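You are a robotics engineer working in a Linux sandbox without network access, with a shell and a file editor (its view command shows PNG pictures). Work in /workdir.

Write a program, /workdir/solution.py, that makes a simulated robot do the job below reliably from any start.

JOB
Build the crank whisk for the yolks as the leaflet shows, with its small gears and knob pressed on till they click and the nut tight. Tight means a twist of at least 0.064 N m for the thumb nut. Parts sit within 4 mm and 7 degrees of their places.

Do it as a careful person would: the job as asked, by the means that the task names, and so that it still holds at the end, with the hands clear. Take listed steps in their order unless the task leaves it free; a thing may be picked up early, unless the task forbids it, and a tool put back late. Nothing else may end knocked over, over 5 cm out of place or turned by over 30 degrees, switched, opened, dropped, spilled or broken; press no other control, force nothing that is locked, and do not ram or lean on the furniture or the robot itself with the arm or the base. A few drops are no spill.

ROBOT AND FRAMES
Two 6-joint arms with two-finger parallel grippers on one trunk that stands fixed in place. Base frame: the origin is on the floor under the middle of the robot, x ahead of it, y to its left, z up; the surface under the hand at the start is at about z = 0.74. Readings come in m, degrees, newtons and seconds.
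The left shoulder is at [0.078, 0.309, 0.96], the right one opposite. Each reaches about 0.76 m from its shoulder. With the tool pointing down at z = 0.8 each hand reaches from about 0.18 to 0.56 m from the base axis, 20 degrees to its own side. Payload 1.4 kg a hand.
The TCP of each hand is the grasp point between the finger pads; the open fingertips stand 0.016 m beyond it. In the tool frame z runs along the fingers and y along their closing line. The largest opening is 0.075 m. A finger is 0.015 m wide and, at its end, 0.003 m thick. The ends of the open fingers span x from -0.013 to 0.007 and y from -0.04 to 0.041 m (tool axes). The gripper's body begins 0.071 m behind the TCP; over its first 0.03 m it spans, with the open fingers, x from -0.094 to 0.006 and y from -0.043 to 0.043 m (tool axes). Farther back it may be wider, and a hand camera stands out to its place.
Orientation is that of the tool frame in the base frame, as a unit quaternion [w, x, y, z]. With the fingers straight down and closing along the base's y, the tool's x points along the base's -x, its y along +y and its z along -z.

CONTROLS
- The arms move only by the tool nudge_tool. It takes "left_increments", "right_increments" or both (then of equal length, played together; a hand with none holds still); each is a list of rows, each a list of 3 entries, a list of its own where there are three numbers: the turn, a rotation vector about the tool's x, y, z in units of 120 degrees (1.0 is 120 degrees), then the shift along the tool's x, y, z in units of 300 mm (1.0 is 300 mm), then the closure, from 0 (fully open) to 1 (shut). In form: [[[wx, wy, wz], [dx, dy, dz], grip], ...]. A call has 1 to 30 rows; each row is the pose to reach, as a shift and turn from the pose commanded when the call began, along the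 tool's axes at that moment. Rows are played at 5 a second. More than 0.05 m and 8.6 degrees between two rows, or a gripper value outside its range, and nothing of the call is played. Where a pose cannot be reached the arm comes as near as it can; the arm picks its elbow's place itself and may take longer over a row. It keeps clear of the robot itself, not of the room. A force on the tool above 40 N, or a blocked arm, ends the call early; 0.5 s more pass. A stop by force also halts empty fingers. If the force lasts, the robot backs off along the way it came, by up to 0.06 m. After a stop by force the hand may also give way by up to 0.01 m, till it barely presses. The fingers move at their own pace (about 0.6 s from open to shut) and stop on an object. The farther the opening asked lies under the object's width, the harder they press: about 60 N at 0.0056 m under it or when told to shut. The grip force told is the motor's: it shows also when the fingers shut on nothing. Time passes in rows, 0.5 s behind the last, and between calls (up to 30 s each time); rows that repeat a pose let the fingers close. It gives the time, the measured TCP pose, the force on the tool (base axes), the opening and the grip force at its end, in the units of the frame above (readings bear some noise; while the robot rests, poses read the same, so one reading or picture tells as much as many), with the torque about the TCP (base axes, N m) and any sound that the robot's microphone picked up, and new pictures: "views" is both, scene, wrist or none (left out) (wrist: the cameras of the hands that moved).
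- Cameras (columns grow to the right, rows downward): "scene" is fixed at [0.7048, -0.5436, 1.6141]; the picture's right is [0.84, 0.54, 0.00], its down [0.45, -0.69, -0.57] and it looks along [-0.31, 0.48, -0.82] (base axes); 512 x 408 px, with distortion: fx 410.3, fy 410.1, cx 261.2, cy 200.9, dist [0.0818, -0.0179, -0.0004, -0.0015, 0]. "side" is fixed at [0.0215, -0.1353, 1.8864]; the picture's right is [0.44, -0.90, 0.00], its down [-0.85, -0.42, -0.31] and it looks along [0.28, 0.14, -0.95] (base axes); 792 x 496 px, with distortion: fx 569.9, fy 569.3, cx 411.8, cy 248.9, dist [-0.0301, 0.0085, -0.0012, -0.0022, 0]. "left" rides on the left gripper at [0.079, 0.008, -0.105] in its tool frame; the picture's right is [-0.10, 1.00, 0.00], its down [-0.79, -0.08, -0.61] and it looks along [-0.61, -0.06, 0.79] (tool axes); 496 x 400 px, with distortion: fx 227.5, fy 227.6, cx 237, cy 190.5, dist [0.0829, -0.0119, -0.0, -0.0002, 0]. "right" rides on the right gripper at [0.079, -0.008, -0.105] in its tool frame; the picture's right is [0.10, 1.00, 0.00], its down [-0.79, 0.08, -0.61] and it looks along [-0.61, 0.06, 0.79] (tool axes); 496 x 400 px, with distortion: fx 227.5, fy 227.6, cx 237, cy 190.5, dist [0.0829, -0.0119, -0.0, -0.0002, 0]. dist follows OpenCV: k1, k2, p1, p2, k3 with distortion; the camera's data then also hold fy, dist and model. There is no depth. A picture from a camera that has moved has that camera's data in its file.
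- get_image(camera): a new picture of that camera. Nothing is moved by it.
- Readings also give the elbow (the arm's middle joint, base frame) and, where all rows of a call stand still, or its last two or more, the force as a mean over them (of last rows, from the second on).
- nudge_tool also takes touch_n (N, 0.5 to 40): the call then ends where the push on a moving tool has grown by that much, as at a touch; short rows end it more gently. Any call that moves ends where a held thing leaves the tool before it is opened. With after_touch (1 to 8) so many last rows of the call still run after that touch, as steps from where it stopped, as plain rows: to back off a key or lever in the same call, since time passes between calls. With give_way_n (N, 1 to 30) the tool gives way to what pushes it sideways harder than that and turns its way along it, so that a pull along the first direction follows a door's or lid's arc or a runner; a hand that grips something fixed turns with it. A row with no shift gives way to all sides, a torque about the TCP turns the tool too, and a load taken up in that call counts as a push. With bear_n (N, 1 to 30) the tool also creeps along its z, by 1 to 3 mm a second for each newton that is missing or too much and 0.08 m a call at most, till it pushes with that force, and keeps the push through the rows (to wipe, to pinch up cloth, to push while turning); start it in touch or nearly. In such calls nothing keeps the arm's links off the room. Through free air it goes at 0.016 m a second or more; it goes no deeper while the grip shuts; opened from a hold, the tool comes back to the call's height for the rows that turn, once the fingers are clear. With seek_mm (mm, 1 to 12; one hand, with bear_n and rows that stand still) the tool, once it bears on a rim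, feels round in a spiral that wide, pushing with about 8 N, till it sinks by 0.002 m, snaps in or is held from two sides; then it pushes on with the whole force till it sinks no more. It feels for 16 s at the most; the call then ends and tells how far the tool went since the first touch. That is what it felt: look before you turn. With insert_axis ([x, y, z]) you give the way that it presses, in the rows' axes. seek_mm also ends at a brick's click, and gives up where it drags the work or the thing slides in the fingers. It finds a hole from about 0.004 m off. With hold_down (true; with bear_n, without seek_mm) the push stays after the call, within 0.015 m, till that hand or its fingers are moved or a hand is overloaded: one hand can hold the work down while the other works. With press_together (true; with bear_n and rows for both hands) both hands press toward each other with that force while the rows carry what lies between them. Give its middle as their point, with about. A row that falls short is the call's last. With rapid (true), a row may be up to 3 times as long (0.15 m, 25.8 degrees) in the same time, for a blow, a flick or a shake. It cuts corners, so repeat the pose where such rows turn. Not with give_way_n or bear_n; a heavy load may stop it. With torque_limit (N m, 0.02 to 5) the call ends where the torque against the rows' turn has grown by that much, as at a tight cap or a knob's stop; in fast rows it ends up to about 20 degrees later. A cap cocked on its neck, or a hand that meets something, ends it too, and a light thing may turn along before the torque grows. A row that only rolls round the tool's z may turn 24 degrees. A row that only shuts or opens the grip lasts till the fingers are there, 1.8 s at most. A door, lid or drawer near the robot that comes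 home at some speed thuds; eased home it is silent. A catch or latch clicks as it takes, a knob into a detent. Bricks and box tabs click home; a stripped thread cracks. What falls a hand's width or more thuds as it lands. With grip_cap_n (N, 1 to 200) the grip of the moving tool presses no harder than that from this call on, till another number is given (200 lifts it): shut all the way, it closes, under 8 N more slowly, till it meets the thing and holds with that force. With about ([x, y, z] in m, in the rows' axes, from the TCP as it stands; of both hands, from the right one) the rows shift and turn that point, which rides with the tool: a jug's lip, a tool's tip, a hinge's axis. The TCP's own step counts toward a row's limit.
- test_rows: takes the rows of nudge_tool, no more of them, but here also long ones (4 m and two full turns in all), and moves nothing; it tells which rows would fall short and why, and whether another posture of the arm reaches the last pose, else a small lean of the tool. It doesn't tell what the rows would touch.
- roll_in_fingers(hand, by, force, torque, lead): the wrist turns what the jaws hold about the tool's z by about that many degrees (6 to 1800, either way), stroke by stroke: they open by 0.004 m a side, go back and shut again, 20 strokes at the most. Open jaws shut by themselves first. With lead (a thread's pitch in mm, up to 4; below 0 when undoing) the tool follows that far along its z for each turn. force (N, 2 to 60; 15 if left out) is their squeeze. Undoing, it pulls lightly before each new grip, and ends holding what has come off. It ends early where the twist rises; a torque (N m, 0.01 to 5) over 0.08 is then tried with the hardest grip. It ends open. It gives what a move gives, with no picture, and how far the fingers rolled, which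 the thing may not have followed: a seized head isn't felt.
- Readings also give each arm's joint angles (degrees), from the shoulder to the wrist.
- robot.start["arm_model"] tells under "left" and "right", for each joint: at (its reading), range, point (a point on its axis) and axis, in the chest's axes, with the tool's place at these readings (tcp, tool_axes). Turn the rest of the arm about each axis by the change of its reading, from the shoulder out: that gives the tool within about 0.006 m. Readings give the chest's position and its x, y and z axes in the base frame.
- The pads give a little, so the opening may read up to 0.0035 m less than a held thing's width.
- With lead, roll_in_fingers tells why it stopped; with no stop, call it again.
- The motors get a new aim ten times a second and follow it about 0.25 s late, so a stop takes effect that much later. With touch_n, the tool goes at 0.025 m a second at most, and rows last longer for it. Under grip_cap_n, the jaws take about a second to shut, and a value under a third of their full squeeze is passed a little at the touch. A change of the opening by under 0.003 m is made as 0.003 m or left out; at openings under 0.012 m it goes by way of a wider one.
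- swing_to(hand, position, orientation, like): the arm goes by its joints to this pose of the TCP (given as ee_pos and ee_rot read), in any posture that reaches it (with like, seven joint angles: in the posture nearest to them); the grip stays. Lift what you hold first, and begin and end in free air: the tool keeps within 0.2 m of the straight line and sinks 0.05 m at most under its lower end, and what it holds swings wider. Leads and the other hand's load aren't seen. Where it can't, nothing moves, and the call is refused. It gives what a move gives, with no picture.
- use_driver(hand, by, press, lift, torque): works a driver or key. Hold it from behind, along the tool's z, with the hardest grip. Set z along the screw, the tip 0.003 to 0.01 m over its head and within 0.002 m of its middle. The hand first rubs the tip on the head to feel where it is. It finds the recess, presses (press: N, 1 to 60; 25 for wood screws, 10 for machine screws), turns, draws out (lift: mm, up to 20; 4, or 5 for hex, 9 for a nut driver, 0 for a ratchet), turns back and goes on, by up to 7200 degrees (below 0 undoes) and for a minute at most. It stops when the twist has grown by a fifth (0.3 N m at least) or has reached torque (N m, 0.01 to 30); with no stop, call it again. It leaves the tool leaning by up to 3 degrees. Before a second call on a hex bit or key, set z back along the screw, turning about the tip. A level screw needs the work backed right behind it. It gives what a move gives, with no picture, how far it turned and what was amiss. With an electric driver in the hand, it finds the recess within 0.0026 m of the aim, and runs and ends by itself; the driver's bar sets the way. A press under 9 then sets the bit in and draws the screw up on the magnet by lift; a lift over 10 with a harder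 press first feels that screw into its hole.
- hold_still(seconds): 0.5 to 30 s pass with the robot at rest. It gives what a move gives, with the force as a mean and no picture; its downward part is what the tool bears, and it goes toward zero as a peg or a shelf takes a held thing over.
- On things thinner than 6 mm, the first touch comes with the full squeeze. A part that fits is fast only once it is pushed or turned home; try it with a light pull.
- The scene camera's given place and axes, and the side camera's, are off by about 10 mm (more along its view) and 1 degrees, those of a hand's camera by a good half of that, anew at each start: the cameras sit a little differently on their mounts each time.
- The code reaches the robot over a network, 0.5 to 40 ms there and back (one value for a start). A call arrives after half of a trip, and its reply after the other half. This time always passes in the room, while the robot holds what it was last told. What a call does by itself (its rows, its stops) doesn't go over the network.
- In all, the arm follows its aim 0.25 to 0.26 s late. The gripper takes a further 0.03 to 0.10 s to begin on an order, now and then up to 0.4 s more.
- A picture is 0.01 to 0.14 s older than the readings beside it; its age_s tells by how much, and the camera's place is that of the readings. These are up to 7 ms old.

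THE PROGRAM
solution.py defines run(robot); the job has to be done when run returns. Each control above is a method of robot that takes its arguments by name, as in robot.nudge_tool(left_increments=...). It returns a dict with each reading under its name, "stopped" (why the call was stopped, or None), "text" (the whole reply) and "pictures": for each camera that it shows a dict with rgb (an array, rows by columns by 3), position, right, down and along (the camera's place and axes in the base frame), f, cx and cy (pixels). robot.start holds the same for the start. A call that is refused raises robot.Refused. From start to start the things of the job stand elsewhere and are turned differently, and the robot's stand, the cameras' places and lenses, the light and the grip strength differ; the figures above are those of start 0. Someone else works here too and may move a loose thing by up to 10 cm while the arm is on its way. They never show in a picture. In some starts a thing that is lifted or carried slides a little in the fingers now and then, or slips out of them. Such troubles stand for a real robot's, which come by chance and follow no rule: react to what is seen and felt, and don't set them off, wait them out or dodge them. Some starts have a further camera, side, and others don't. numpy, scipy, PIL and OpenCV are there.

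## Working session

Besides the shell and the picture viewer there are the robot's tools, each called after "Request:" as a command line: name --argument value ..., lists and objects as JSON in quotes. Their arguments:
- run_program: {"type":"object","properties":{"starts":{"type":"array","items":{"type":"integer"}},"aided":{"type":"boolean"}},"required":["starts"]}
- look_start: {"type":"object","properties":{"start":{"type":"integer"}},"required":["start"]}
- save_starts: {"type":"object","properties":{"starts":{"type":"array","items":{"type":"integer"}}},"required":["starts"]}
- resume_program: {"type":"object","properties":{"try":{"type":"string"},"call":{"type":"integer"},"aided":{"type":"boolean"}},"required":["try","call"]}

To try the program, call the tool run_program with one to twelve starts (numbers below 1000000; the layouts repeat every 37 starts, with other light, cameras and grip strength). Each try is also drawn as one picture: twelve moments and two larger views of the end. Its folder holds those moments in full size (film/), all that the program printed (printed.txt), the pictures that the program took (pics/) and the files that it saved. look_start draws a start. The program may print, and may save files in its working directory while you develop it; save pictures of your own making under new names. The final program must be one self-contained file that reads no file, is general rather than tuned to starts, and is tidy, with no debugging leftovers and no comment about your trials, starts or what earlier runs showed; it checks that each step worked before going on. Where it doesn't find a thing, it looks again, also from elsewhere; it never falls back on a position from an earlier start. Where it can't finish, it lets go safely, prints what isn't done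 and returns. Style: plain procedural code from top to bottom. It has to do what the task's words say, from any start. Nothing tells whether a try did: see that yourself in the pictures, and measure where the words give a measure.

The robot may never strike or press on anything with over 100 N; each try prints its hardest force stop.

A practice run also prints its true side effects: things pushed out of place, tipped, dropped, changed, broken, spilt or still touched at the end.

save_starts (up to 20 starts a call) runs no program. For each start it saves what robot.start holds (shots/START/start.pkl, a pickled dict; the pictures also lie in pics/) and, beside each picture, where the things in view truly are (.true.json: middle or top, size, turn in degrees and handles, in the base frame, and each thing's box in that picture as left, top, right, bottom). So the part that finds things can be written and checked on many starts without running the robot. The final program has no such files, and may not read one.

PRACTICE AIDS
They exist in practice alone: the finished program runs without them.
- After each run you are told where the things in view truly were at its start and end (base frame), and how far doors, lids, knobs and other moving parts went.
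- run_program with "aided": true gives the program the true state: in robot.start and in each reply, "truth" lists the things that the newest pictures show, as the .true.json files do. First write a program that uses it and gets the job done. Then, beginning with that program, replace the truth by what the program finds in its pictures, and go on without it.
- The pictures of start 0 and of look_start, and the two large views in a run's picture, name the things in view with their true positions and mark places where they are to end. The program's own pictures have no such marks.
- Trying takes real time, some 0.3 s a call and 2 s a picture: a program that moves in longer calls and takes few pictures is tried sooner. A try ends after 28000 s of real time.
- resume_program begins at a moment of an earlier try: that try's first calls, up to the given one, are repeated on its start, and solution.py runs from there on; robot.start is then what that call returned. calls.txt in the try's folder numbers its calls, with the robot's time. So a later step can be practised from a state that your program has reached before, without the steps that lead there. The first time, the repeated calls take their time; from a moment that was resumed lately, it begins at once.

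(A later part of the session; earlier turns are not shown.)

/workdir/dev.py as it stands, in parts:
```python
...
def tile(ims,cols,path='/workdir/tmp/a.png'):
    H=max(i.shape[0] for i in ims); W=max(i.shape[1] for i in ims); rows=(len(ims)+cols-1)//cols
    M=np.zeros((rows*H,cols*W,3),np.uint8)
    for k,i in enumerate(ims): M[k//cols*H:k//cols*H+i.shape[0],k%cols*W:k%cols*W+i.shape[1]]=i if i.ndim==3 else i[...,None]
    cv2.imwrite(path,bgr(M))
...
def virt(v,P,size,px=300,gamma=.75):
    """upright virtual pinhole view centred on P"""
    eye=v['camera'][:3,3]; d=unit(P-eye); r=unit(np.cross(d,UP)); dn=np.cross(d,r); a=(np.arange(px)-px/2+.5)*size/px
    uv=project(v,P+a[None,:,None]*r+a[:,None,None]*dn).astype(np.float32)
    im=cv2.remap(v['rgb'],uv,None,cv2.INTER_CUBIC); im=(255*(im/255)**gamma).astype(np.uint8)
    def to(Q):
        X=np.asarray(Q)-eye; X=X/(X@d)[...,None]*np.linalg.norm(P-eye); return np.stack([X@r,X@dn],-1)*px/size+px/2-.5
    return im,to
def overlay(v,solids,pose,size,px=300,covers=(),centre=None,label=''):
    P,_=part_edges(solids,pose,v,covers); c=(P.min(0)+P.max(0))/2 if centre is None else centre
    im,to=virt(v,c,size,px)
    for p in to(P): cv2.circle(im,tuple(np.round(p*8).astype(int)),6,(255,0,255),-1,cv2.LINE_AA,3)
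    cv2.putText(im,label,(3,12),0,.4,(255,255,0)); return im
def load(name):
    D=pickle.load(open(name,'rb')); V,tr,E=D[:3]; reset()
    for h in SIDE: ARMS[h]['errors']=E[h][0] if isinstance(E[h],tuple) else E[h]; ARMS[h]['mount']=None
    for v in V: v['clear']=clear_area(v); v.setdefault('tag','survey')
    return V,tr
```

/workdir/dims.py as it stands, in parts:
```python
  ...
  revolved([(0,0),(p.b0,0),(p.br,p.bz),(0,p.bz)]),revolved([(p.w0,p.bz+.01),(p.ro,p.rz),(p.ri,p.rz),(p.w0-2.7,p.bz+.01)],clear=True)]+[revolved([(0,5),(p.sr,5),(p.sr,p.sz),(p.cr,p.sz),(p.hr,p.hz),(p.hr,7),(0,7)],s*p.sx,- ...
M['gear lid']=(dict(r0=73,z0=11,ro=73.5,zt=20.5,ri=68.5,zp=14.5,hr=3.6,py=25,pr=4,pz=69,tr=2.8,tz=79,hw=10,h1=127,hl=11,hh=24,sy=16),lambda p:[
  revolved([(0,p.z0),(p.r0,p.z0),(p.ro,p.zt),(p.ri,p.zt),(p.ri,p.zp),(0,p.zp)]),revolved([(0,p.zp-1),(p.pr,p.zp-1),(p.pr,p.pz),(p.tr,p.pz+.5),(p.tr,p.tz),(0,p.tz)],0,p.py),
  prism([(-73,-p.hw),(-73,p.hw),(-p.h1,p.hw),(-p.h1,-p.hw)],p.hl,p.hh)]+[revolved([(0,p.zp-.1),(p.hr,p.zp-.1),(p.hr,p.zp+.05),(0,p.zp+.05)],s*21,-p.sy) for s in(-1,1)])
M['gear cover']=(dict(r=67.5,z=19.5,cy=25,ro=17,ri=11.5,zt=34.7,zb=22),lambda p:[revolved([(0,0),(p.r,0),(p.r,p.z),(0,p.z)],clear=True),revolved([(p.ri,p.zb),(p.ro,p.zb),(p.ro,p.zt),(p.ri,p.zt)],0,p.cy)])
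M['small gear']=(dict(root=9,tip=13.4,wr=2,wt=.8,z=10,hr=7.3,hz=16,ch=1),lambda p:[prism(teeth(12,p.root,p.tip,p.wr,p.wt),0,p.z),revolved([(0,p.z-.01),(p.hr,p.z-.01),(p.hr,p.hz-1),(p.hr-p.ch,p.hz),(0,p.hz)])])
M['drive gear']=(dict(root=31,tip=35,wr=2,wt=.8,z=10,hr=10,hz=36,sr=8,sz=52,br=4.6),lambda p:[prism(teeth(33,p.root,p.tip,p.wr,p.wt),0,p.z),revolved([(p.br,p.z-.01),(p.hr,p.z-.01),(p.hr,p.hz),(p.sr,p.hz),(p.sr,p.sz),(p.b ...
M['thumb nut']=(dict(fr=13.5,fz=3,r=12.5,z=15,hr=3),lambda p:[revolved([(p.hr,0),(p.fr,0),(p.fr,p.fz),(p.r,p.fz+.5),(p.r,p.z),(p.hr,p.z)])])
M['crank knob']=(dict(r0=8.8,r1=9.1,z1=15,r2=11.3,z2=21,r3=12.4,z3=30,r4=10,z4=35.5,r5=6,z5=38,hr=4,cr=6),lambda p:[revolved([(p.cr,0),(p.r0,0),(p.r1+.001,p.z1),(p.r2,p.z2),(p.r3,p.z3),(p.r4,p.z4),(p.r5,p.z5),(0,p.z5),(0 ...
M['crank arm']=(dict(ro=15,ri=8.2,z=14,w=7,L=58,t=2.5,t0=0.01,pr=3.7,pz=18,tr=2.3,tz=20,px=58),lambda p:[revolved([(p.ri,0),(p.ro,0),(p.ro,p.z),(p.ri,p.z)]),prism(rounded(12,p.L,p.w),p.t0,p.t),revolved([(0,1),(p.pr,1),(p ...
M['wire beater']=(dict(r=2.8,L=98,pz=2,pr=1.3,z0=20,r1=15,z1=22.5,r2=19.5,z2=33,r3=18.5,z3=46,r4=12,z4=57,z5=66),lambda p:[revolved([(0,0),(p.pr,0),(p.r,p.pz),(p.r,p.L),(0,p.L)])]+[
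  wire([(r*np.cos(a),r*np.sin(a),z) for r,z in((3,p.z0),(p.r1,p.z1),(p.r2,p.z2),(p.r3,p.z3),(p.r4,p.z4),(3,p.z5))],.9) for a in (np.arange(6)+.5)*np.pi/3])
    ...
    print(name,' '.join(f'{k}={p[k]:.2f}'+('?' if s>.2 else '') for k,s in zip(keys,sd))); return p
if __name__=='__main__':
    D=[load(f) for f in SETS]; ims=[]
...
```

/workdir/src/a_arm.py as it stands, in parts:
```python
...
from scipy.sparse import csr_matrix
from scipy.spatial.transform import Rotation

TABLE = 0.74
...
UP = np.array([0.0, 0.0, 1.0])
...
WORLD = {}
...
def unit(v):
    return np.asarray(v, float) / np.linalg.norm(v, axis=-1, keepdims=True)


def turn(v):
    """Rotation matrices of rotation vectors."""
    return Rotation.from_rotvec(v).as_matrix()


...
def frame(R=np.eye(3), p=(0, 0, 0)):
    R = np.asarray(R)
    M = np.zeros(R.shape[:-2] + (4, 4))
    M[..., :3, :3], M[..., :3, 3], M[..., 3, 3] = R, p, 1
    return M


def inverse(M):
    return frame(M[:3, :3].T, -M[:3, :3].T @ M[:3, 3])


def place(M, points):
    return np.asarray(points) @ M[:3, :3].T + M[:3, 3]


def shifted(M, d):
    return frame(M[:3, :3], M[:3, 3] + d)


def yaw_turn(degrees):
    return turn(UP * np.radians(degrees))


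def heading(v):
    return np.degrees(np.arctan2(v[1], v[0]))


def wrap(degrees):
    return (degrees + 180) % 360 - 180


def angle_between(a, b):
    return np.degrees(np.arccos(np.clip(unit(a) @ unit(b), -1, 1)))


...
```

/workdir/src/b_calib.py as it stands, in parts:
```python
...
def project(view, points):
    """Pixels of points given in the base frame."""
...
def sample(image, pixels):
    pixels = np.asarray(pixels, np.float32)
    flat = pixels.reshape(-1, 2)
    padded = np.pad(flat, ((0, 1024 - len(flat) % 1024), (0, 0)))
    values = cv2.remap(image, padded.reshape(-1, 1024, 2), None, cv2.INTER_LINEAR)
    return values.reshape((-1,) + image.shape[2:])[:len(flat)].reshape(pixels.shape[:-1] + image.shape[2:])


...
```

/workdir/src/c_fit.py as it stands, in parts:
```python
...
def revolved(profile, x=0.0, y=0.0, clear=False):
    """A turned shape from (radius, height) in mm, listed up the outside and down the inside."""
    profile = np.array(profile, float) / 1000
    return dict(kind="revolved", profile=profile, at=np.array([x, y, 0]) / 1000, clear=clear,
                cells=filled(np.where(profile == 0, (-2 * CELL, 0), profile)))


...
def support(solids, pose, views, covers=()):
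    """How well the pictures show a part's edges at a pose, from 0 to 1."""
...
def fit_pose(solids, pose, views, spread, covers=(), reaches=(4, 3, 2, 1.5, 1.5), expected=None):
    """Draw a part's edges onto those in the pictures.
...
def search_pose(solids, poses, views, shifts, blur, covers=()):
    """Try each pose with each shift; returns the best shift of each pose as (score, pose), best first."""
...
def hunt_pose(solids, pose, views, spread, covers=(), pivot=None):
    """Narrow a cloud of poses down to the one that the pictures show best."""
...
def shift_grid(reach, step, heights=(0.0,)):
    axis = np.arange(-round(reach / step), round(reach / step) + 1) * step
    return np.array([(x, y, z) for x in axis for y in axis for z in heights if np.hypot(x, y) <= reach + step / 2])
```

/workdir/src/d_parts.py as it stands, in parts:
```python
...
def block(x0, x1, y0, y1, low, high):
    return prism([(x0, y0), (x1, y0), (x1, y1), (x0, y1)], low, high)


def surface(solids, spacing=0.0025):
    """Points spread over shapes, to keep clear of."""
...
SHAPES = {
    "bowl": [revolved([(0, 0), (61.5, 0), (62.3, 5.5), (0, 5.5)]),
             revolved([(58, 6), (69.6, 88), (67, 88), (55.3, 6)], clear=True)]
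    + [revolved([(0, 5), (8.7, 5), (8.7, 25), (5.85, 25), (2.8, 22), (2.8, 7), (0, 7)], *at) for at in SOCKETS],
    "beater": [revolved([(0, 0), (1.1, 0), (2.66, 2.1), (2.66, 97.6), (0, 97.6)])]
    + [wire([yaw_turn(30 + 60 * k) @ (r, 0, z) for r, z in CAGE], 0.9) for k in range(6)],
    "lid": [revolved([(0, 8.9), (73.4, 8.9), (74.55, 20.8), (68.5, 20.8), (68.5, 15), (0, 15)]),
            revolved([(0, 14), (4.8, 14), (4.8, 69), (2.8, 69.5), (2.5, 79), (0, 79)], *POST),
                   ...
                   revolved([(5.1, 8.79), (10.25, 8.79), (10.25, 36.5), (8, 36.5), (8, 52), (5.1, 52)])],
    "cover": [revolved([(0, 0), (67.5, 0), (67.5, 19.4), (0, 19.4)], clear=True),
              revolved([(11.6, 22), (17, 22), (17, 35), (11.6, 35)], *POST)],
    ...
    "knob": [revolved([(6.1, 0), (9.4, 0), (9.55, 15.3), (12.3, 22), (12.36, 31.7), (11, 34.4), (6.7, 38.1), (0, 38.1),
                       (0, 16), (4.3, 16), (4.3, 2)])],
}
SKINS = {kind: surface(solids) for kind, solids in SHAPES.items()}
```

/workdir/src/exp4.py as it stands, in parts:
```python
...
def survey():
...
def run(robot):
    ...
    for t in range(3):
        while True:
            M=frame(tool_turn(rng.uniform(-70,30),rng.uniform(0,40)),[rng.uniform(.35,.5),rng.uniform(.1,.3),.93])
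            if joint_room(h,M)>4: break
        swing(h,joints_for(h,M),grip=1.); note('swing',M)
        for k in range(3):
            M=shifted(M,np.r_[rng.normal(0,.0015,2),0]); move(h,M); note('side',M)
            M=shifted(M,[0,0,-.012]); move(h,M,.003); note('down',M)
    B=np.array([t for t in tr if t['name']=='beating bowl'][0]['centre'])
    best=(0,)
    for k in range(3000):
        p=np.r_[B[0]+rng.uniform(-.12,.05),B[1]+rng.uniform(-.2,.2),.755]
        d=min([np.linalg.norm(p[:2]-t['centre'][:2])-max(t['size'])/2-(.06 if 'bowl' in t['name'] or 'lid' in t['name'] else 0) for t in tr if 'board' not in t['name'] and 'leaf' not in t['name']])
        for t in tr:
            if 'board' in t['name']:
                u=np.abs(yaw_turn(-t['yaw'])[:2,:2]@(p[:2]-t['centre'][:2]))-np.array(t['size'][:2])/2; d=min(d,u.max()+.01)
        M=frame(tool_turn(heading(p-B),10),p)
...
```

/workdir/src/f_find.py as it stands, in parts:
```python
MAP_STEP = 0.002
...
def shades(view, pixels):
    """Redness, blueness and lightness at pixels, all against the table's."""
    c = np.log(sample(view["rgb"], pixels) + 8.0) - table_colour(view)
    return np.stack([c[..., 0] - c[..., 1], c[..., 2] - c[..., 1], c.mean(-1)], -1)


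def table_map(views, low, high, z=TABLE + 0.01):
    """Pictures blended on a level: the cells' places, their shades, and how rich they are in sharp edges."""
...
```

View /workdir/tmp/a.png

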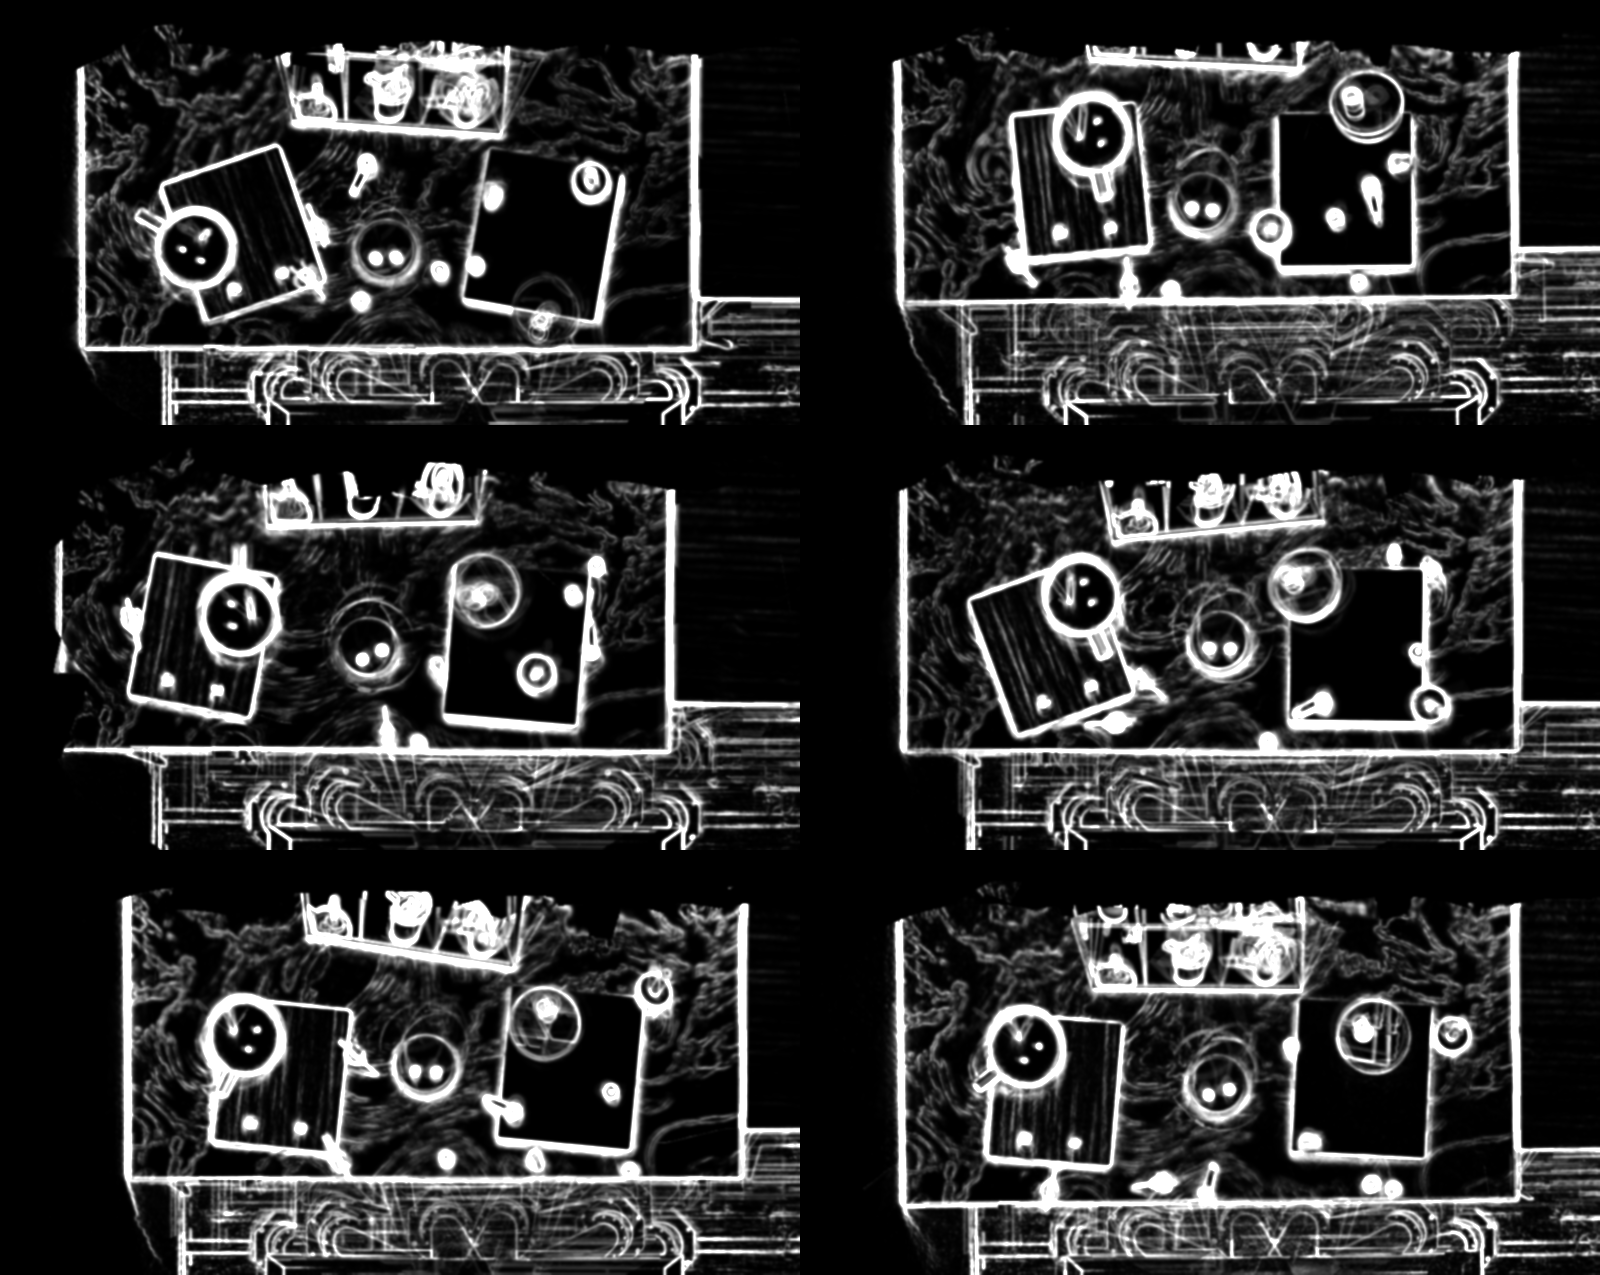

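```bash
cd /workdir && python3 - <<'EOF'
s=open('src/d_parts.py').read()
s=s.replace('''                       (0, 16), (4.3, 16), (4.3, 2)])],
}
SKINS = {kind: surface(solids) for kind, solids in SHAPES.items()}
''','''                       (0, 16), (4.3, 16), (4.3, 2)])],
    "green board": [block(-135, 135, -155, 155, 0, 10)],
    "wooden board": [block(-125, 125, -145, 145, 0, 10)]
    + [revolved([(0, 9), (10, 9), (10, 26), (0, 26)], x, -90) for x in (-50, 50)],
    "leaflet": [block(-210, 210, 0, 285, -3, 0)],
}
SKINS = {kind: surface(solids, 0.006 if kind == "leaflet" else 0.0025) for kind, solids in SHAPES.items()}
BOARDS = ("green board", "wooden board")

# count: how many there are; shade: redness, blueness and lightness against the table (None for steel and
# clear plastic); spot: the middle of its patch in a picture; yaw_step: how finely its turn is searched;
# repeat: after how many degrees it looks the same; rests: the tilts at which it lies still, the usual one first.
KINDS = {
    "bowl": dict(count=1, shade=(-0.57, -0.02, -0.28), spot=(0, 0, 5), size=40, yaw_step=6, repeat=360, rests=[0]),
    "lid": dict(count=1, shade=(-0.66, -0.01, -0.1), spot=(0, 0, 15), size=45, yaw_step=4, repeat=360, rests=[0]),
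    "drive gear": dict(count=1, shade=(0.85, -0.23, -0.48), spot=(0, 0, 12), size=18, yaw_step=3.6, repeat=360 / 33,
                       rests=[0, 120]),
    "small gear": dict(count=2, shade=(0.26, -1.02, -0.6), spot=(0, 0, 8), size=6, yaw_step=10, repeat=30,
                       rests=[0, 117, 180]),
    "nut": dict(count=1, shade=(0, 0, -0.97), spot=(0, 0, 7), size=6, yaw_step=360, repeat=360, rests=[0, 92, 180]),
    "knob": dict(count=1, shade=(0.25, -0.37, -0.15), spot=(0, 0, 21), size=6, yaw_step=360, repeat=360, rests=[82, 0, 180]),
    "cover": dict(count=1, shade=None, spot=(0, 25, 24), size=8, yaw_step=5, repeat=360, rests=[0]),
    "beater": dict(count=2, shade=None, spot=(0, 0, 44), size=8, yaw_step=20, repeat=60, rests=[105]),
    "crank": dict(count=1, shade=None, spot=(12, 0, 8), size=8, yaw_step=8, repeat=360, rests=[0]),
}
''')
open('src/d_parts.py','w').write(s)
EOF
cat >> src/f_find.py <<'EOF'


def likeness(chart, shade, tolerance):
    return np.exp(-(((chart["shades"] - shade) * (1, 1, 0.4)) ** 2).sum(-1) / tolerance ** 2).astype(np.float32) * chart["seen"]


def on_table(points, margin=0.0):
    front, right, left = WORLD["table"]
    x, y = points[..., 0], points[..., 1]
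    return (x > front + margin) & (y > right + margin) & (y < left - margin)


def find_table(chart):
    """The table's front edge and its two sides; the wall stands at the left one."""
    x, y = chart["grid"][:, 0, 0], chart["grid"][0, :, 1]
    grey = (np.abs(chart["shades"][..., :2]).max(-1) < 0.09) & (chart["shades"][..., 2] > -0.4)
    front = x[np.argmax(gaussian_filter1d(grey[:, (y > -0.3) & (y < 0.5)].mean(1), 1) > 0.45)]
    band = (x > front + 0.02) & (x < front + 0.35)
    across = y[(grey & chart["seen"])[band].sum(0) > 0.4 * chart["seen"][band].sum(0) + 3]
    WORLD["table"] = front, across[0], across[-1]


def best_place(chart, merit, weights, yaws):
    """The place and turn at which a pattern of weights gathers most of a map."""
    axis = np.arange(-115, 116) * MAP_STEP
    offsets = np.stack(np.broadcast_arrays(axis[:, None], axis[None]), -1)
    best = (-np.inf,)
    for yaw in yaws:
        pattern = weights(*np.moveaxis(offsets @ yaw_turn(yaw)[:2, :2], -1, 0)).astype(np.float32)
        gain = cv2.filter2D(merit, -1, pattern / np.abs(pattern).sum(), borderType=cv2.BORDER_CONSTANT)
        best = max(best, (gain.max(), yaw, gain.argmax()))
    return best[0], frame(yaw_turn(best[1]), np.r_[chart["grid"].reshape(-1, 3)[best[2], :2], TABLE])


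def views_of(views, point, count=5, farthest=0.45):
    """The nearest pictures that show a point."""
    around = point + shift_grid(0.015, 0.015)
    ranked = []
    for k, view in enumerate(views):
        d = point - view["camera"][:3, 3]
        shown = sample(view["clear"], project(view, around)).mean()
        if shown > 0.5 and 0.5 * np.linalg.norm(d) < d @ view["camera"][:3, 2] and np.linalg.norm(d) < farthest:
            ranked.append((np.linalg.norm(d) / shown, k))
    return [views[k] for _, k in sorted(ranked)[:count]]


def find_furniture(chart, views):
    """The two boards and the leaflet."""
    table = on_table(chart["grid"])
    for kind, shade in zip(BOARDS, ((-0.2, -0.12, -0.04), (0.33, -0.15, -0.4))):
        half = SHAPES[kind][0]["outline"].max(0)
        share, pose = best_place(chart, likeness(chart, shade, 0.13) * table,
                                 lambda u, v: (np.abs(u) < half[0]) & (np.abs(v) < half[1]), range(0, 180, 2))
        if share > 0.15:
            near = views_of(views, pose[:3, 3], 8)
            fits = [fit_pose(SHAPES[kind], pose @ frame(yaw_turn(yaw)), near, [8, 8, 0.01, 0.01, 0.01, 3], reaches=(8, 5, 3, 2))
                    for yaw in (0, 180)]
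            WORLD["things"].append(dict(kind=kind, pose=max(fits, key=lambda M: support(SHAPES[kind], M, near))))
    share, pose = best_place(chart, likeness(chart, (0.05, -0.14, 0.05), 0.08) * table,
                             lambda u, v: (np.abs(u) < 0.21) * (np.abs(v) < 0.025) * np.sign(v), np.arange(-115, -64, 1.5))
    if share > 0.05:
        WORLD["things"].append(dict(kind="leaflet", pose=pose @ frame(turn([np.radians(72), 0, 0]))))


def level_at(points):
    """The height of the table or of a board under points."""
    levels = np.full(points.shape[:-1], TABLE)
    for thing in WORLD["things"]:
        if thing["kind"] in BOARDS:
            flat = place(inverse(thing["pose"]), points)[..., :2]
            levels[(np.abs(flat) < SHAPES[thing["kind"]][0]["outline"].max(0)).all(-1)] = TABLE + 0.01
    return levels


def spot_of(kind, pose):
    return place(pose, np.array(KINDS[kind]["spot"]) / 1000)


def set_down(kind, R, spot):
    """The pose of a part so turned, with its middle over spot, that just touches what is under it."""
    pose = frame(R, spot - R @ KINDS[kind]["spot"] / 1000)
    points = place(pose, SKINS[kind][::3])
    return shifted(pose, UP * (level_at(points) - points[:, 2]).max())


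def rest_turns(kind, tilt):
    """The turns of a part at a tilt, as finely as they are searched."""
    spec = KINDS[kind]
    spins = np.arange(0, spec["repeat"] - 0.1, spec["yaw_step"])
    if tilt % 180 == 0:
        return [yaw_turn(spin) @ turn([0, np.radians(tilt), 0]) for spin in spins]
    return [yaw_turn(yaw) @ turn([0, np.radians(tilt), 0]) for yaw in range(0, 360, 8 if kind == "beater" else 20)]


def covers_near(point, but=None):
    return [(SHAPES[t["kind"]], t["pose"]) for t in WORLD["things"]
            if t is not but and t["kind"] != "leaflet" and np.linalg.norm(t["pose"][:2, 3] - point[:2]) < (0.25 if t["kind"] in BOARDS else 0.13)]


def polish(kind, pose, views, covers):
    """Fit a loose part closely; one that lies on a single level is laid flat on it. Returns its support and pose."""
    solids = SHAPES[kind]
    pose = fit_pose(solids, pose, views, [3, 3, 3, 6, 6, 6], covers)
    levels = level_at(place(pose, SKINS[kind][::3]))
    tilt = angle_between(pose[:3, 2], UP)
    rest = min(KINDS[kind]["rests"], key=lambda angle: abs(angle - tilt))
    if abs(rest - tilt) < (12 if np.ptp(levels) == 0 else 3) and rest % 180 == 0:
        R = turn(unit(np.cross(UP, pose[:3, 2]) + 1e-9) * np.radians(rest - tilt)) @ pose[:3, :3]
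        flat = set_down(kind, R, spot_of(kind, pose))
        if abs(spot_of(kind, flat)[2] - spot_of(kind, pose)[2]) < 0.004:
            pose = fit_pose(solids, flat, views, [3, 3, 0.1, 0.1, 0.1, 6], covers, (2, 1.5))
    return support(solids, pose, views, covers), pose


def locate(kind, views, spot, reach, rests, covers):
    """The best pose of a part whose middle is within reach of spot. Returns its support and pose."""
    solids, best = SHAPES[kind], (0.0, None)
    for tilt in rests:
        poses = [set_down(kind, R, spot) for R in rest_turns(kind, tilt)]
        uneven = np.ptp(level_at(spot + shift_grid(np.ptp(SKINS[kind], axis=0).max() / 2 + reach, 0.005))) > 0
        heights = (0, -0.004, -0.008) if uneven else (0,)
        ranked = search_pose(solids, poses, views[:4], shift_grid(reach, 0.0025, heights), 1.5)
        lean = (4 if kind in ("bowl", "lid", "cover") else 11) if uneven else 2
        for _, pose in ranked[:3] if len(ranked) > 2 else ranked * 2:
            for _ in range(1 + uneven):
                pose = hunt_pose(solids, pose, views, [2, 2, 2, lean, lean, 4], covers, spot_of(kind, pose))
            best = max(best, polish(kind, pose, views, covers), key=lambda entry: entry[0])
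    return best


def patches(chart, kind):
    """Places in a map that look like a kind of part, likeliest first."""
    spec, grid = KINDS[kind], chart["grid"]
    merit = chart["sharp"].copy() if spec["shade"] is None else likeness(chart, spec["shade"], 0.15 + 0.17 * np.linalg.norm(spec["shade"][:2]))
    taken = np.zeros(merit.shape, np.uint8)
    for thing in WORLD["things"]:
        points = place(thing["pose"], SKINS[thing["kind"]][::5])
        hull = cv2.convexHull(np.round((points[:, 1::-1] - grid[0, 0, 1::-1]) / MAP_STEP).astype(np.int32))
        if thing["kind"] not in BOARDS:
            cv2.fillConvexPoly(taken, hull, 1)
        if spec["shade"] is None:
            cv2.polylines(taken, [hull], True, 1, 4)
    merit *= (taken == 0) & on_table(grid, 0.006)
    merit = cv2.GaussianBlur(merit, (0, 0), spec["size"] / 1000 / MAP_STEP)
    peaks = (merit == cv2.dilate(merit, np.ones((17, 17)))) & (merit > (0.1 if spec["shade"] is None else 0.15))
    return grid[peaks][np.argsort(-merit[peaks])]


def find_parts(kind, count, chart, views):
    """Add up to count parts of a kind to the known things; returns them."""
    fits = []
    for spot in patches(chart, kind)[:count + (6 if KINDS[kind]["shade"] is None else 2)]:
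        near = views_of(views, spot)
        if len(near) > 1:
            reach = 0.01 if KINDS[kind]["size"] < 7 else 0.02
            fits.append(locate(kind, near, spot, reach, KINDS[kind]["rests"], covers_near(spot)))
        if sum(score > SURE for score, _ in fits) >= count:
            break
    found = []
    for score, pose in sorted(fits, key=lambda entry: -entry[0]):
        if score > LIKELY and len(found) < count and all(np.linalg.norm(spot_of(kind, pose) - spot_of(kind, t["pose"])) > 0.015 for t in found):
            found.append(dict(kind=kind, pose=pose, score=score))
    WORLD["things"] += found
    WORLD["fits"] = [round(float(s), 2) for s, _ in fits]
    return found
SURE,LIKELY=2,.1
EOF
cat > ev.py <<'EOF'
from dev import *
NAME={'beating bowl':'bowl','wire beater':'beater','gear lid':'lid','gear cover':'cover','crank arm':'crank','thumb nut':'nut','crank knob':'knob','beater board':'wooden board','gear board':'green board','whisk leaflet':'leaflet'}
def centre(t):
    S=SKINS[t['kind']]; return place(t['pose'],(S.min(0)+S.max(0))/2)
def one(f):
    V,tr=load(f); t0=time.time(); m=table_map(V,(.1,-.7),(.95,.95)); WORLD['things']=[]; find_table(m); find_furniture(m,V); out=[]; ims=[]; F={}
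    for k in KINDS: find_parts(k,KINDS[k]['count'],m,V); F[k]=WORLD.get('fits')
    T=WORLD['things']; b=[t for t in T if t['kind']=='bowl'][0]; off=centre(b)-[t for t in tr if t['name']=='beating bowl'][0]['centre']; seen=set()
    for t in tr:
        k=NAME.get(t['name'],t['name']); c=[u for u in T if u['kind']==k]
        if not c: out.append(k+' MISSING'); continue
        u=min(c,key=lambda u:np.linalg.norm(centre(u)-t['centre'])); e=(centre(u)-t['centre']-off*(1,1,0))*1000; dt=angle_between(u['pose'][:3,2],UP)-t['tilt']
        dy=wrap(heading(u['pose'][:3,0])-t['yaw']) if k in('bowl','lid','cover','crank','wooden board') else 0
        if np.abs(e[:2]).max()>9 or abs(e[2])>2.5 or (abs(dt)>5 and k!='leaflet') or abs(dy)>4: out.append(f'{k} e={e.round()} dtilt={dt:.0f}({t["tilt"]}) dyaw={dy:.0f} s={u.get("score",0):.2f}')
    pickle.dump((T,WORLD['table']),open(f.replace('survey','things'),'wb'))
    return f"{f[5:-11]} {time.time()-t0:.0f}s {np.round(WORLD['table'],2)} "+'; '.join(out)+('\n    '+' '.join(f'{k[:5]}{v}' for k,v in F.items()).replace('0.','.').replace(', ',' ') if '-v' in sys.argv else '')
if __name__=='__main__':
    from multiprocessing import Pool
    cv2.setNumThreads(1)
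    fs=[f for p in sys.argv[1:] if p!='-v' for f in sorted(glob.glob(f'runs/{p}/survey.pkl'))]
    with Pool(2) as P:
        for r in P.imap(one,fs): print(r,flush=True)
EOF
export OMP_NUM_THREADS=1 OPENBLAS_NUM_THREADS=1; timeout 550 python3 ev.py -v '007_*' 008_start1 008_start7 008_start25
```

```text
007_start0 41s [ 0.15 -0.53  0.68] beater e=[-2.  1. -6.] dtilt=1(105) dyaw=0 s=0.44; beater e=[ 0.  0. -4.] dtilt=0(105) dyaw=0 s=0.48; lid e=[-0. -1.  4.] dtilt=0(0) dyaw=-1 s=0.75; cover e=[-63. 690. -21.] dtilt=11(0) dyaw=-56 s=0.46
    bowl[.23 .57] lid[.75] drive[.5] small[.33 .35] nut[.66 .4] knob[.63 .11 .08] cover[.11 .13 .46 .23 .12] beate[.48 .19 .27 .44 .19] crank[.14 .64 .15]
007_start2 37s [ 0.21 -0.38  0.83] beater e=[  4.   1. -10.] dtilt=3(105) dyaw=0 s=0.43; lid e=[1. 0. 6.] dtilt=0(0) dyaw=-0 s=0.74; cover e=[-156.  540.  -22.] dtilt=7(0) dyaw=130 s=0.33; small gear e=[-3.  1.  3.] dtilt=-5(117) dyaw=0 s=0.13
    bowl[.33 .56] lid[.74] drive[.3] small[.33 .13] nut[.77 .49] knob[.65 .27 .09] cover[.13 .13 .23 .33] beate[.43 .5 .24 .24] crank[.72 .21 .35]
007_start35 38s [ 0.2  -0.54  0.68] beater e=[  32. -272.  -10.] dtilt=-1(105) dyaw=0 s=0.36; lid e=[-0. -0.  6.] dtilt=0(0) dyaw=-0 s=0.70; cover e=[-85. 545.  -9.] dtilt=5(0) dyaw=-140 s=0.28; wooden board e=[ 2. -1. -0.] dtilt=0(0) dyaw=180 s=0.00; leaflet e=[-54.   0.   2.] dtilt=72(0) dyaw=0 s=0.00
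    bowl[.21 .55] lid[.7] drive[.38] small[.34 .4] nut[.79 .51] knob[.72 .1 .1] cover[.22 .23 .14 .28] beate[.24 .36 .23 .28] crank[.74 .15 .15]
008_start1 43s [ 0.25 -0.44  0.78] beater e=[-0. -1. -3.] dtilt=-0(105) dyaw=0 s=0.47; lid e=[-1. -0.  4.] dtilt=0(0) dyaw=-0 s=0.74; cover e=[306. 344. -16.] dtilt=1(0) dyaw=-12 s=0.29; crank e=[-204.  253.   -1.] dtilt=14(0) dyaw=-156 s=0.37
    bowl[.25 .53] lid[.74] drive[.37] small[.28 .28] nut[.79 .36 .25] knob[.61 .25 .08] cover[.29 .09 .13 .12] beate[.47 .41 .17 .23] crank[.25 .37 .19]
008_start7 53s [ 0.3  -0.58  0.64] beater e=[ 4. -1. -7.] dtilt=5(94) dyaw=0 s=0.50; beater e=[249. 216.  -6.] dtilt=-6(105) dyaw=0 s=0.50; lid e=[ 0. -2.  5.] dtilt=0(0) dyaw=-1 s=0.76
    bowl[.25 .6] lid[.76] drive[.44] small[.32 .32] nut[.81 .25 .23] knob[.7 .26 .15] cover[.12 .12 .15 .32 .27 .18 .67] beate[.49 .5 .38 .34 .16 .58 .24 .15] crank[.22 .59 .36 .19 .35 .15]
008_start25 43s [ 0.24 -0.48  0.74] beater e=[-6.  0. -3.] dtilt=0(104) dyaw=0 s=0.56; beater e=[-1. -2. -3.] dtilt=-0(105) dyaw=0 s=0.46; lid e=[-4.  1.  5.] dtilt=0(0) dyaw=-0 s=0.73; small gear e=[ 1.  2. -1.] dtilt=-5(37) dyaw=0 s=0.22; wooden board e=[-2.  1. -0.] dtilt=0(0) dyaw=-180 s=0.00
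    bowl[.2 .58] lid[.73] drive[.39] small[.28 .22] nut[.83 .49 .59] knob[.69 .07 .17] cover[.13 .12 .2 .59 .35] beate[.46 .56 .24 .18 .17] crank[.57 .42 .17 .24]
```

```bash
cd /workdir && cat > t.py <<'EOF'
from dev import *
ims=[]
for f in ('007_start0','007_start35','008_start1'):
    V,tr=load(f'runs/{f}/survey.pkl'); T,_=pickle.load(open(f'runs/{f}/things.pkl','rb'))
    b=[t for t in T if t['kind']=='wooden board'][0]; a=np.arange(-.16,.16,.001)
    G=place(b['pose'],np.stack(np.broadcast_arrays(a[None],-a[:,None],.026),-1)); im=0;W=0
    for v in views_of(V,b['pose'][:3,3],8): uv=project(v,G); w=sample(v['clear'],uv)[...,None]; im=im+sample(v['rgb'],uv)*w; W=W+w
    im=np.clip(im/(W+1e-6)*1.5,0,255).astype(np.uint8)
    for x in(-50,50):
        for y in (-90,90): cv2.circle(im,(160+x,160+y),10,(0,255,0))
    ims.append(im)
    c=np.array([t for t in tr if t['name']=='gear cover'][0]['centre'])
    for v in views_of(V,c,3): ims.append(virt(v,c,.16,320)[0])
    l=[t for t in T if t['kind']=='lid'][0]; U=views_of(V,l['pose'][:3,3],12,.6); v=min(U,key=lambda v:unit(v['camera'][:3,3]-l['pose'][:3,3])[2]); ims.append(overlay(v,SHAPES['lid'],l['pose'],.2,320))
tile(ims,5)
EOF
python3 t.py
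```

```text
(no output)
```

View /workdir/tmp/a.png

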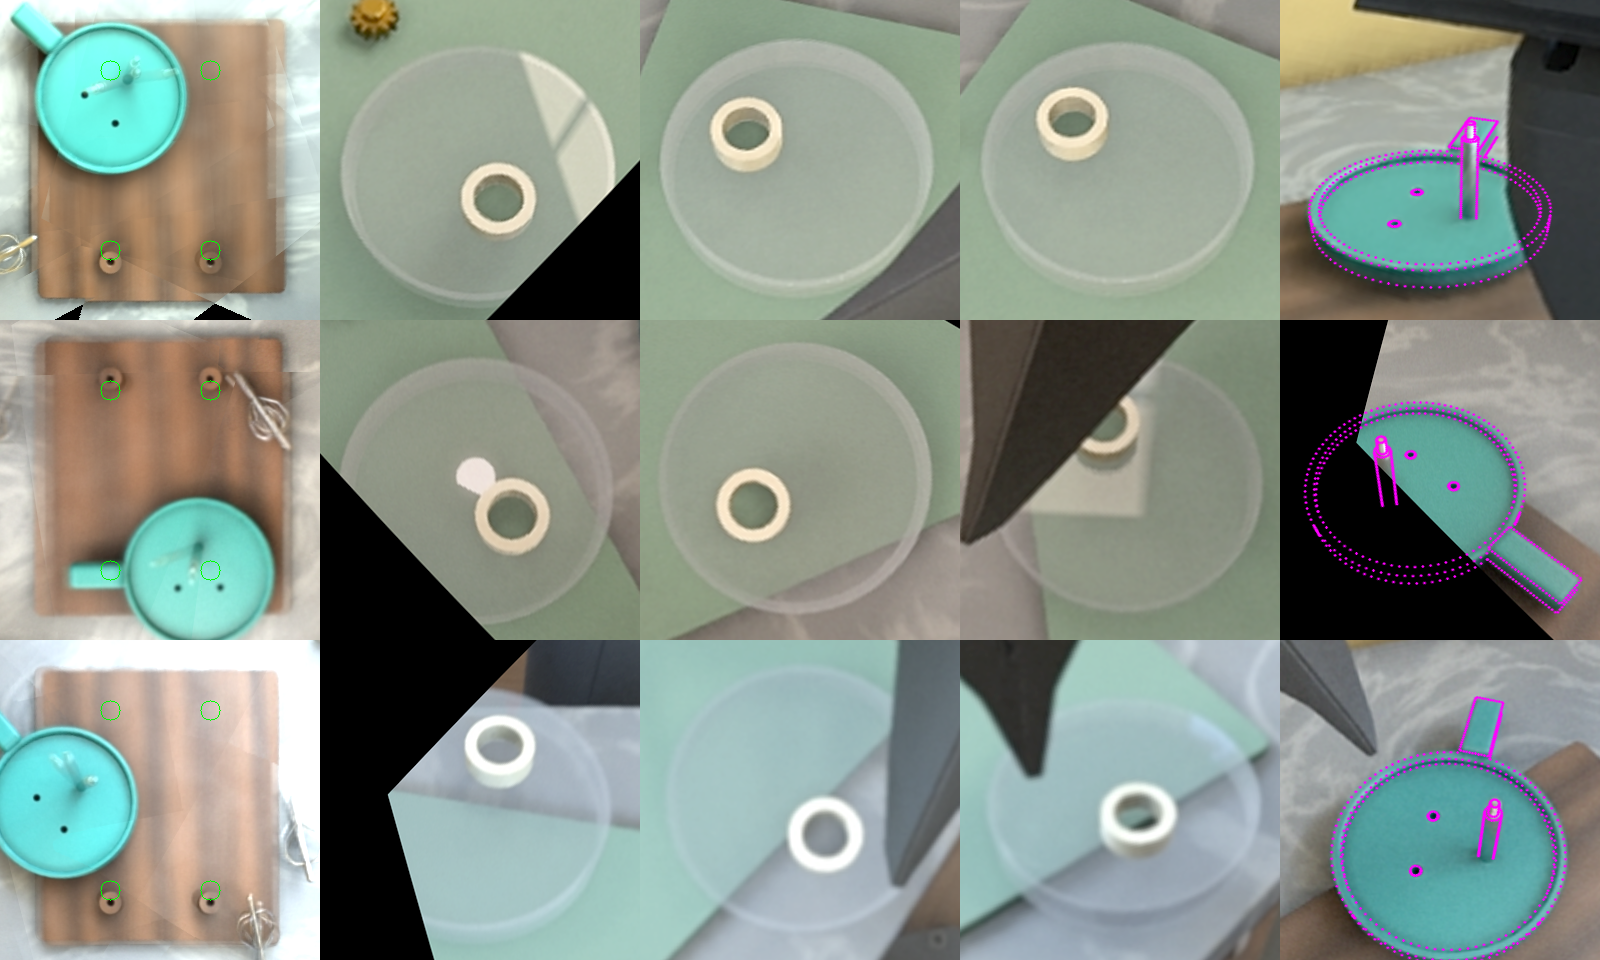

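```bash
cd /workdir && python3 - <<'EOF'
s=open('src/d_parts.py').read()
s=s.replace("revolved([(0, 9), (10, 9), (10, 26), (0, 26)], x, -90)","revolved([(3, 9), (11, 9), (11, 26), (3, 26)], x, -102)")
s=s.replace("revolved([(0, 8.9), (73.4, 8.9),","revolved([(0, 0), (65.5, 0), (65.5, 8.9), (73.4, 8.9),")
s=s.replace('''"cover": dict(count=1, shade=None, spot=(0, 25, 24), size=8,''','''"cover": dict(count=1, shade=(0.03, -0.07, 0.45), spot=(0, 25, 34), size=8,''')
s=s.replace('''revolved([(0, 0), (67.5, 0), (67.5, 19.4), (0, 19.4)], clear=True)''','''revolved([(65, 0), (67.5, 0), (67.5, 19.4), (11.6, 19.4), (11.6, 19.3), (65, 19.3)][:3] + [(0, 19.4), (0, 0)], clear=True)''').replace('''revolved([(65, 0), (67.5, 0), (67.5, 19.4), (11.6, 19.4), (11.6, 19.3), (65, 19.3)][:3] + [(0, 19.4), (0, 0)], clear=True)''','''revolved([(0, 0), (67.5, 0), (67.5, 19.4), (0, 19.4)], clear=True)''')
open('src/d_parts.py','w').write(s)
s=open('src/f_find.py').read()
i=s.index('def patches(')
s=s[:i]+'''def footprint(thing, grid):
    """The outline of a thing in the cells of a map."""
    points = place(thing["pose"], thing.get("skin", SKINS[thing["kind"]])[::5])
    return cv2.convexHull(np.round((points[:, 1::-1] - grid[0, 0, 1::-1]) / MAP_STEP).astype(np.int32))


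def patches(chart, kind):
    """Places in a map that look like a kind of part and hold no known thing, likeliest first."""
    spec, grid = KINDS[kind], chart["grid"]
    steel = spec["shade"] is None
    merit = chart["sharp"].copy() if steel else likeness(chart, spec["shade"], 0.13 + 0.19 * np.linalg.norm(spec["shade"][:2]))
    taken = np.zeros(merit.shape, np.uint8)
    for thing in WORLD["things"]:
        outline = footprint(thing, grid)
        if thing["kind"] not in BOARDS:
            cv2.fillConvexPoly(taken, outline, 1)
        if steel:
            cv2.polylines(taken, [outline], True, 1, 4)
    merit *= (taken == 0) & on_table(grid, 0.006)
    merit = cv2.GaussianBlur(merit, (0, 0), spec["size"] / 1000 / MAP_STEP)
    peaks = (merit == cv2.dilate(merit, np.ones((17, 17)))) & (merit > (0.08 if steel else 0.12))
    return grid[peaks][np.argsort(-merit[peaks])]


def shade_of(kind, pose, views):
    """The middle shade of a part's outer faces in pictures."""
    solids = [solid for solid in SHAPES[kind] if not solid["clear"]]
    points = place(pose, surface(solids, 0.004))
    seen = []
    for view in views:
        pixels = project(view, points)
        seen.append(shades(view, pixels)[sample(view["clear"], pixels) > 0.99])
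    return np.median(np.concatenate(seen + [np.zeros((1, 3))]), 0)


def overlap(a, b):
    """The share of one thing's surface that lies at or in another."""
    near = cKDTree(place(b["pose"], SKINS[b["kind"]])).query(place(a["pose"], SKINS[a["kind"]][::3]), distance_upper_bound=0.004)
    return np.isfinite(near[0]).mean()


def find_parts(wanted, views, low, high):
    """Look in an area for the wanted kinds of parts, and add what is found to the known things."""
    wanted, found, charts = list(wanted), [], {}
    for kinds in [[kind] for kind in KINDS if KINDS[kind]["shade"]] + [[kind for kind in KINDS if not KINDS[kind]["shade"]]]:
        kinds = [kind for kind in kinds if kind in wanted]
        if not kinds:
            continue
        z = TABLE + (0.038 if kinds == ["cover"] else 0.014)
        chart = charts[z] = charts.get(z) or table_map(views, low, high, z)
        count, fits = sum(map(wanted.count, kinds)), []
        for spot in patches(chart, kinds[0])[:2 * count + 2]:
            near = views_of(views, spot)
            for kind in kinds if len(near) > 1 else ():
                reach = 0.01 if KINDS[kind]["size"] < 7 or kind == "cover" else 0.025
                score, pose = locate(kind, near, spot, reach, KINDS[kind]["rests"], covers_near(spot))
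                usual = KINDS[kind]["shade"] or (0, 0, 0)
                off = np.linalg.norm((shade_of(kind, pose, near) - usual) * (1, 1, 0.3 * bool(KINDS[kind]["shade"])))
                fits.append(dict(kind=kind, pose=pose, score=score, off=off, merit=score / (1 + (off / 0.3) ** 4)))
        WORLD.setdefault("fits", {})[kinds[0]] = [(f["kind"][0]+'%.2f/%.2f'%(f["score"], f["off"])) for f in fits]
        for fit in sorted(fits, key=lambda entry: -entry["merit"]):
            if fit["kind"] in wanted and fit["merit"] > 0.1 and all(overlap(fit, thing) < 0.12 for thing in found):
                wanted.remove(fit["kind"]), found.append(fit), WORLD["things"].append(fit)
    return found
'''
open('src/f_find.py','w').write(s)
s=open('src/a_arm.py').read()
s=s.replace("from scipy.spatial.transform","from scipy.spatial import cKDTree\nfrom scipy.spatial.transform")
open('src/a_arm.py','w').write(s)
s=open('ev.py').read()
s=s.replace("    for k in KINDS: find_parts(k,KINDS[k]['count'],m,V); F[k]=WORLD.get('fits')\n","    find_parts([k for k in KINDS for _ in range(KINDS[k]['count'])],V,(.1,-.7),(.95,.95)); F={k:' '.join(v) for k,v in WORLD['fits'].items()}\n").replace("f'{k[:5]}{v}'","f'[{v}]'").replace("abs(e[2])>2.5","abs(e[2]+2*(k=='beater'))>2.5").replace("if np.abs(e[:2]).max()>9","if k=='leaflet': e=e*(0,1,0)\n        if np.abs(e[:2]).max()>9")
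open('ev.py','w').write(s)
EOF
export OMP_NUM_THREADS=1 OPENBLAS_NUM_THREADS=1; timeout 550 python3 ev.py -v '007_*' 008_start1 008_start7 008_start25
```

```text
007_start0 45s [ 0.15 -0.53  0.68] beater e=[-1.  1. -6.] dtilt=1(105) dyaw=0 s=0.44; cover e=[  57. -199.  -10.] dtilt=0(0) dyaw=38 s=0.11
    [b.22/.14 b.57/.14] [l.74/.05] [d.50/.03] [s.33/.36 s.35/.21] [n.66/.02 n.40/.18] [k.63/.14 k.11/.19 k.09/.20 k.19/.20] [c.08/.11 c.11/.12 c.11/.12] [b.47/.03 c.26/.01 b.20/.12 c.14/.12 b.25/.32 c.40/.30 b.44/.23 c.19/.01 b.24/.02 c.64/.02]
007_start2 42s [ 0.21 -0.38  0.83] beater e=[ 3.  1. -9.] dtilt=3(105) dyaw=0 s=0.44; cover MISSING; small gear e=[  3. 336.  -2.] dtilt=-117(117) dyaw=0 s=0.32
    [b.24/.14 b.56/.18] [l.73/.05] [d.30/.12] [s.32/.28 s.12/.45] [n.77/.10 n.49/.34] [k.65/.08 k.26/.16 k.09/.19 k.23/.20] [] [b.44/.01 c.27/.01 b.50/.02 c.25/.01 b.15/.00 c.26/.06 b.26/.05 c.72/.01 b.16/.34 c.27/.31]
007_start35 44s [ 0.2  -0.54  0.68] beater e=[ 1. -1. -6.] dtilt=0(105) dyaw=0 s=0.57; cover MISSING
    [b.19/.06 b.55/.18] [l.71/.10] [d.38/.03] [s.34/.20 s.40/.26] [n.79/.06 n.51/.27] [k.71/.04 k.10/.21 k.11/.21 k.10/.21] [] [b.57/.04 c.32/.13 b.24/.01 c.74/.01 b.38/.17 c.40/.26 b.35/.04 c.19/.01 b.21/.12 c.15/.12]
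008_start1 41s [ 0.25 -0.44  0.78] cover e=[225. 405.  -3.] dtilt=4(0) dyaw=163 s=0.13; crank e=[-202. -221.   -2.] dtilt=3(0) dyaw=7 s=0.40; small gear e=[-72. 229. -10.] dtilt=0(0) dyaw=0 s=0.28
    [b.25/.09 b.53/.17] [l.75/.05] [d.37/.19] [s.28/.37 s.28/.26] [n.79/.08 n.37/.56 n.59/.39] [k.61/.06 k.29/.19 k.08/.20 k.36/.20] [c.13/.12] [b.47/.02 c.26/.00 b.20/.03 c.66/.04 b.26/.09 c.40/.21 b.40/.08 c.19/.11]
008_start7 71s [ 0.3  -0.58  0.64] small gear e=[-325. -304.    2.] dtilt=117(0) dyaw=0 s=0.32
    [b.25/.12 b.60/.13] [l.76/.03] [d.44/.06] [s.32/.17 s.38/.47] [n.81/.06 n.25/.21 n.23/.85 n.49/.46] [k.70/.04 k.25/.14 k.19/.15 k.09/.15] [c.38/.11 c.50/.03 c.66/.07] [b.50/.02 c.23/.01 b.12/.01 c.24/.05 b.50/.03 c.20/.02 b.34/.04 c.59/.05 b.55/.03 c.26/.11 b.14/.34 c.38/.33 b.28/.03 c.20/.01 b.15/.33 c.28/.30]
008_start25 56s [ 0.24 -0.48  0.74] beater e=[   3. -213.   -3.] dtilt=1(104) dyaw=0 s=0.46; cover e=[-311.  589.   -4.] dtilt=2(0) dyaw=-58 s=0.13; small gear e=[ 1.  2. -1.] dtilt=-5(37) dyaw=0 s=0.22
    [b.25/.09 b.58/.24] [l.73/.04] [d.39/.03] [s.28/.23 s.22/.23] [n.83/.08 n.49/.28] [k.69/.08 k.07/.12 k.17/.13 k.12/.14] [c.13/.09 c.07/.10 c.09/.11] [b.46/.01 c.21/.01 b.23/.01 c.57/.05 b.18/.12 c.34/.09 b.18/.36 c.31/.36 b.17/.34 c.20/.30]
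```

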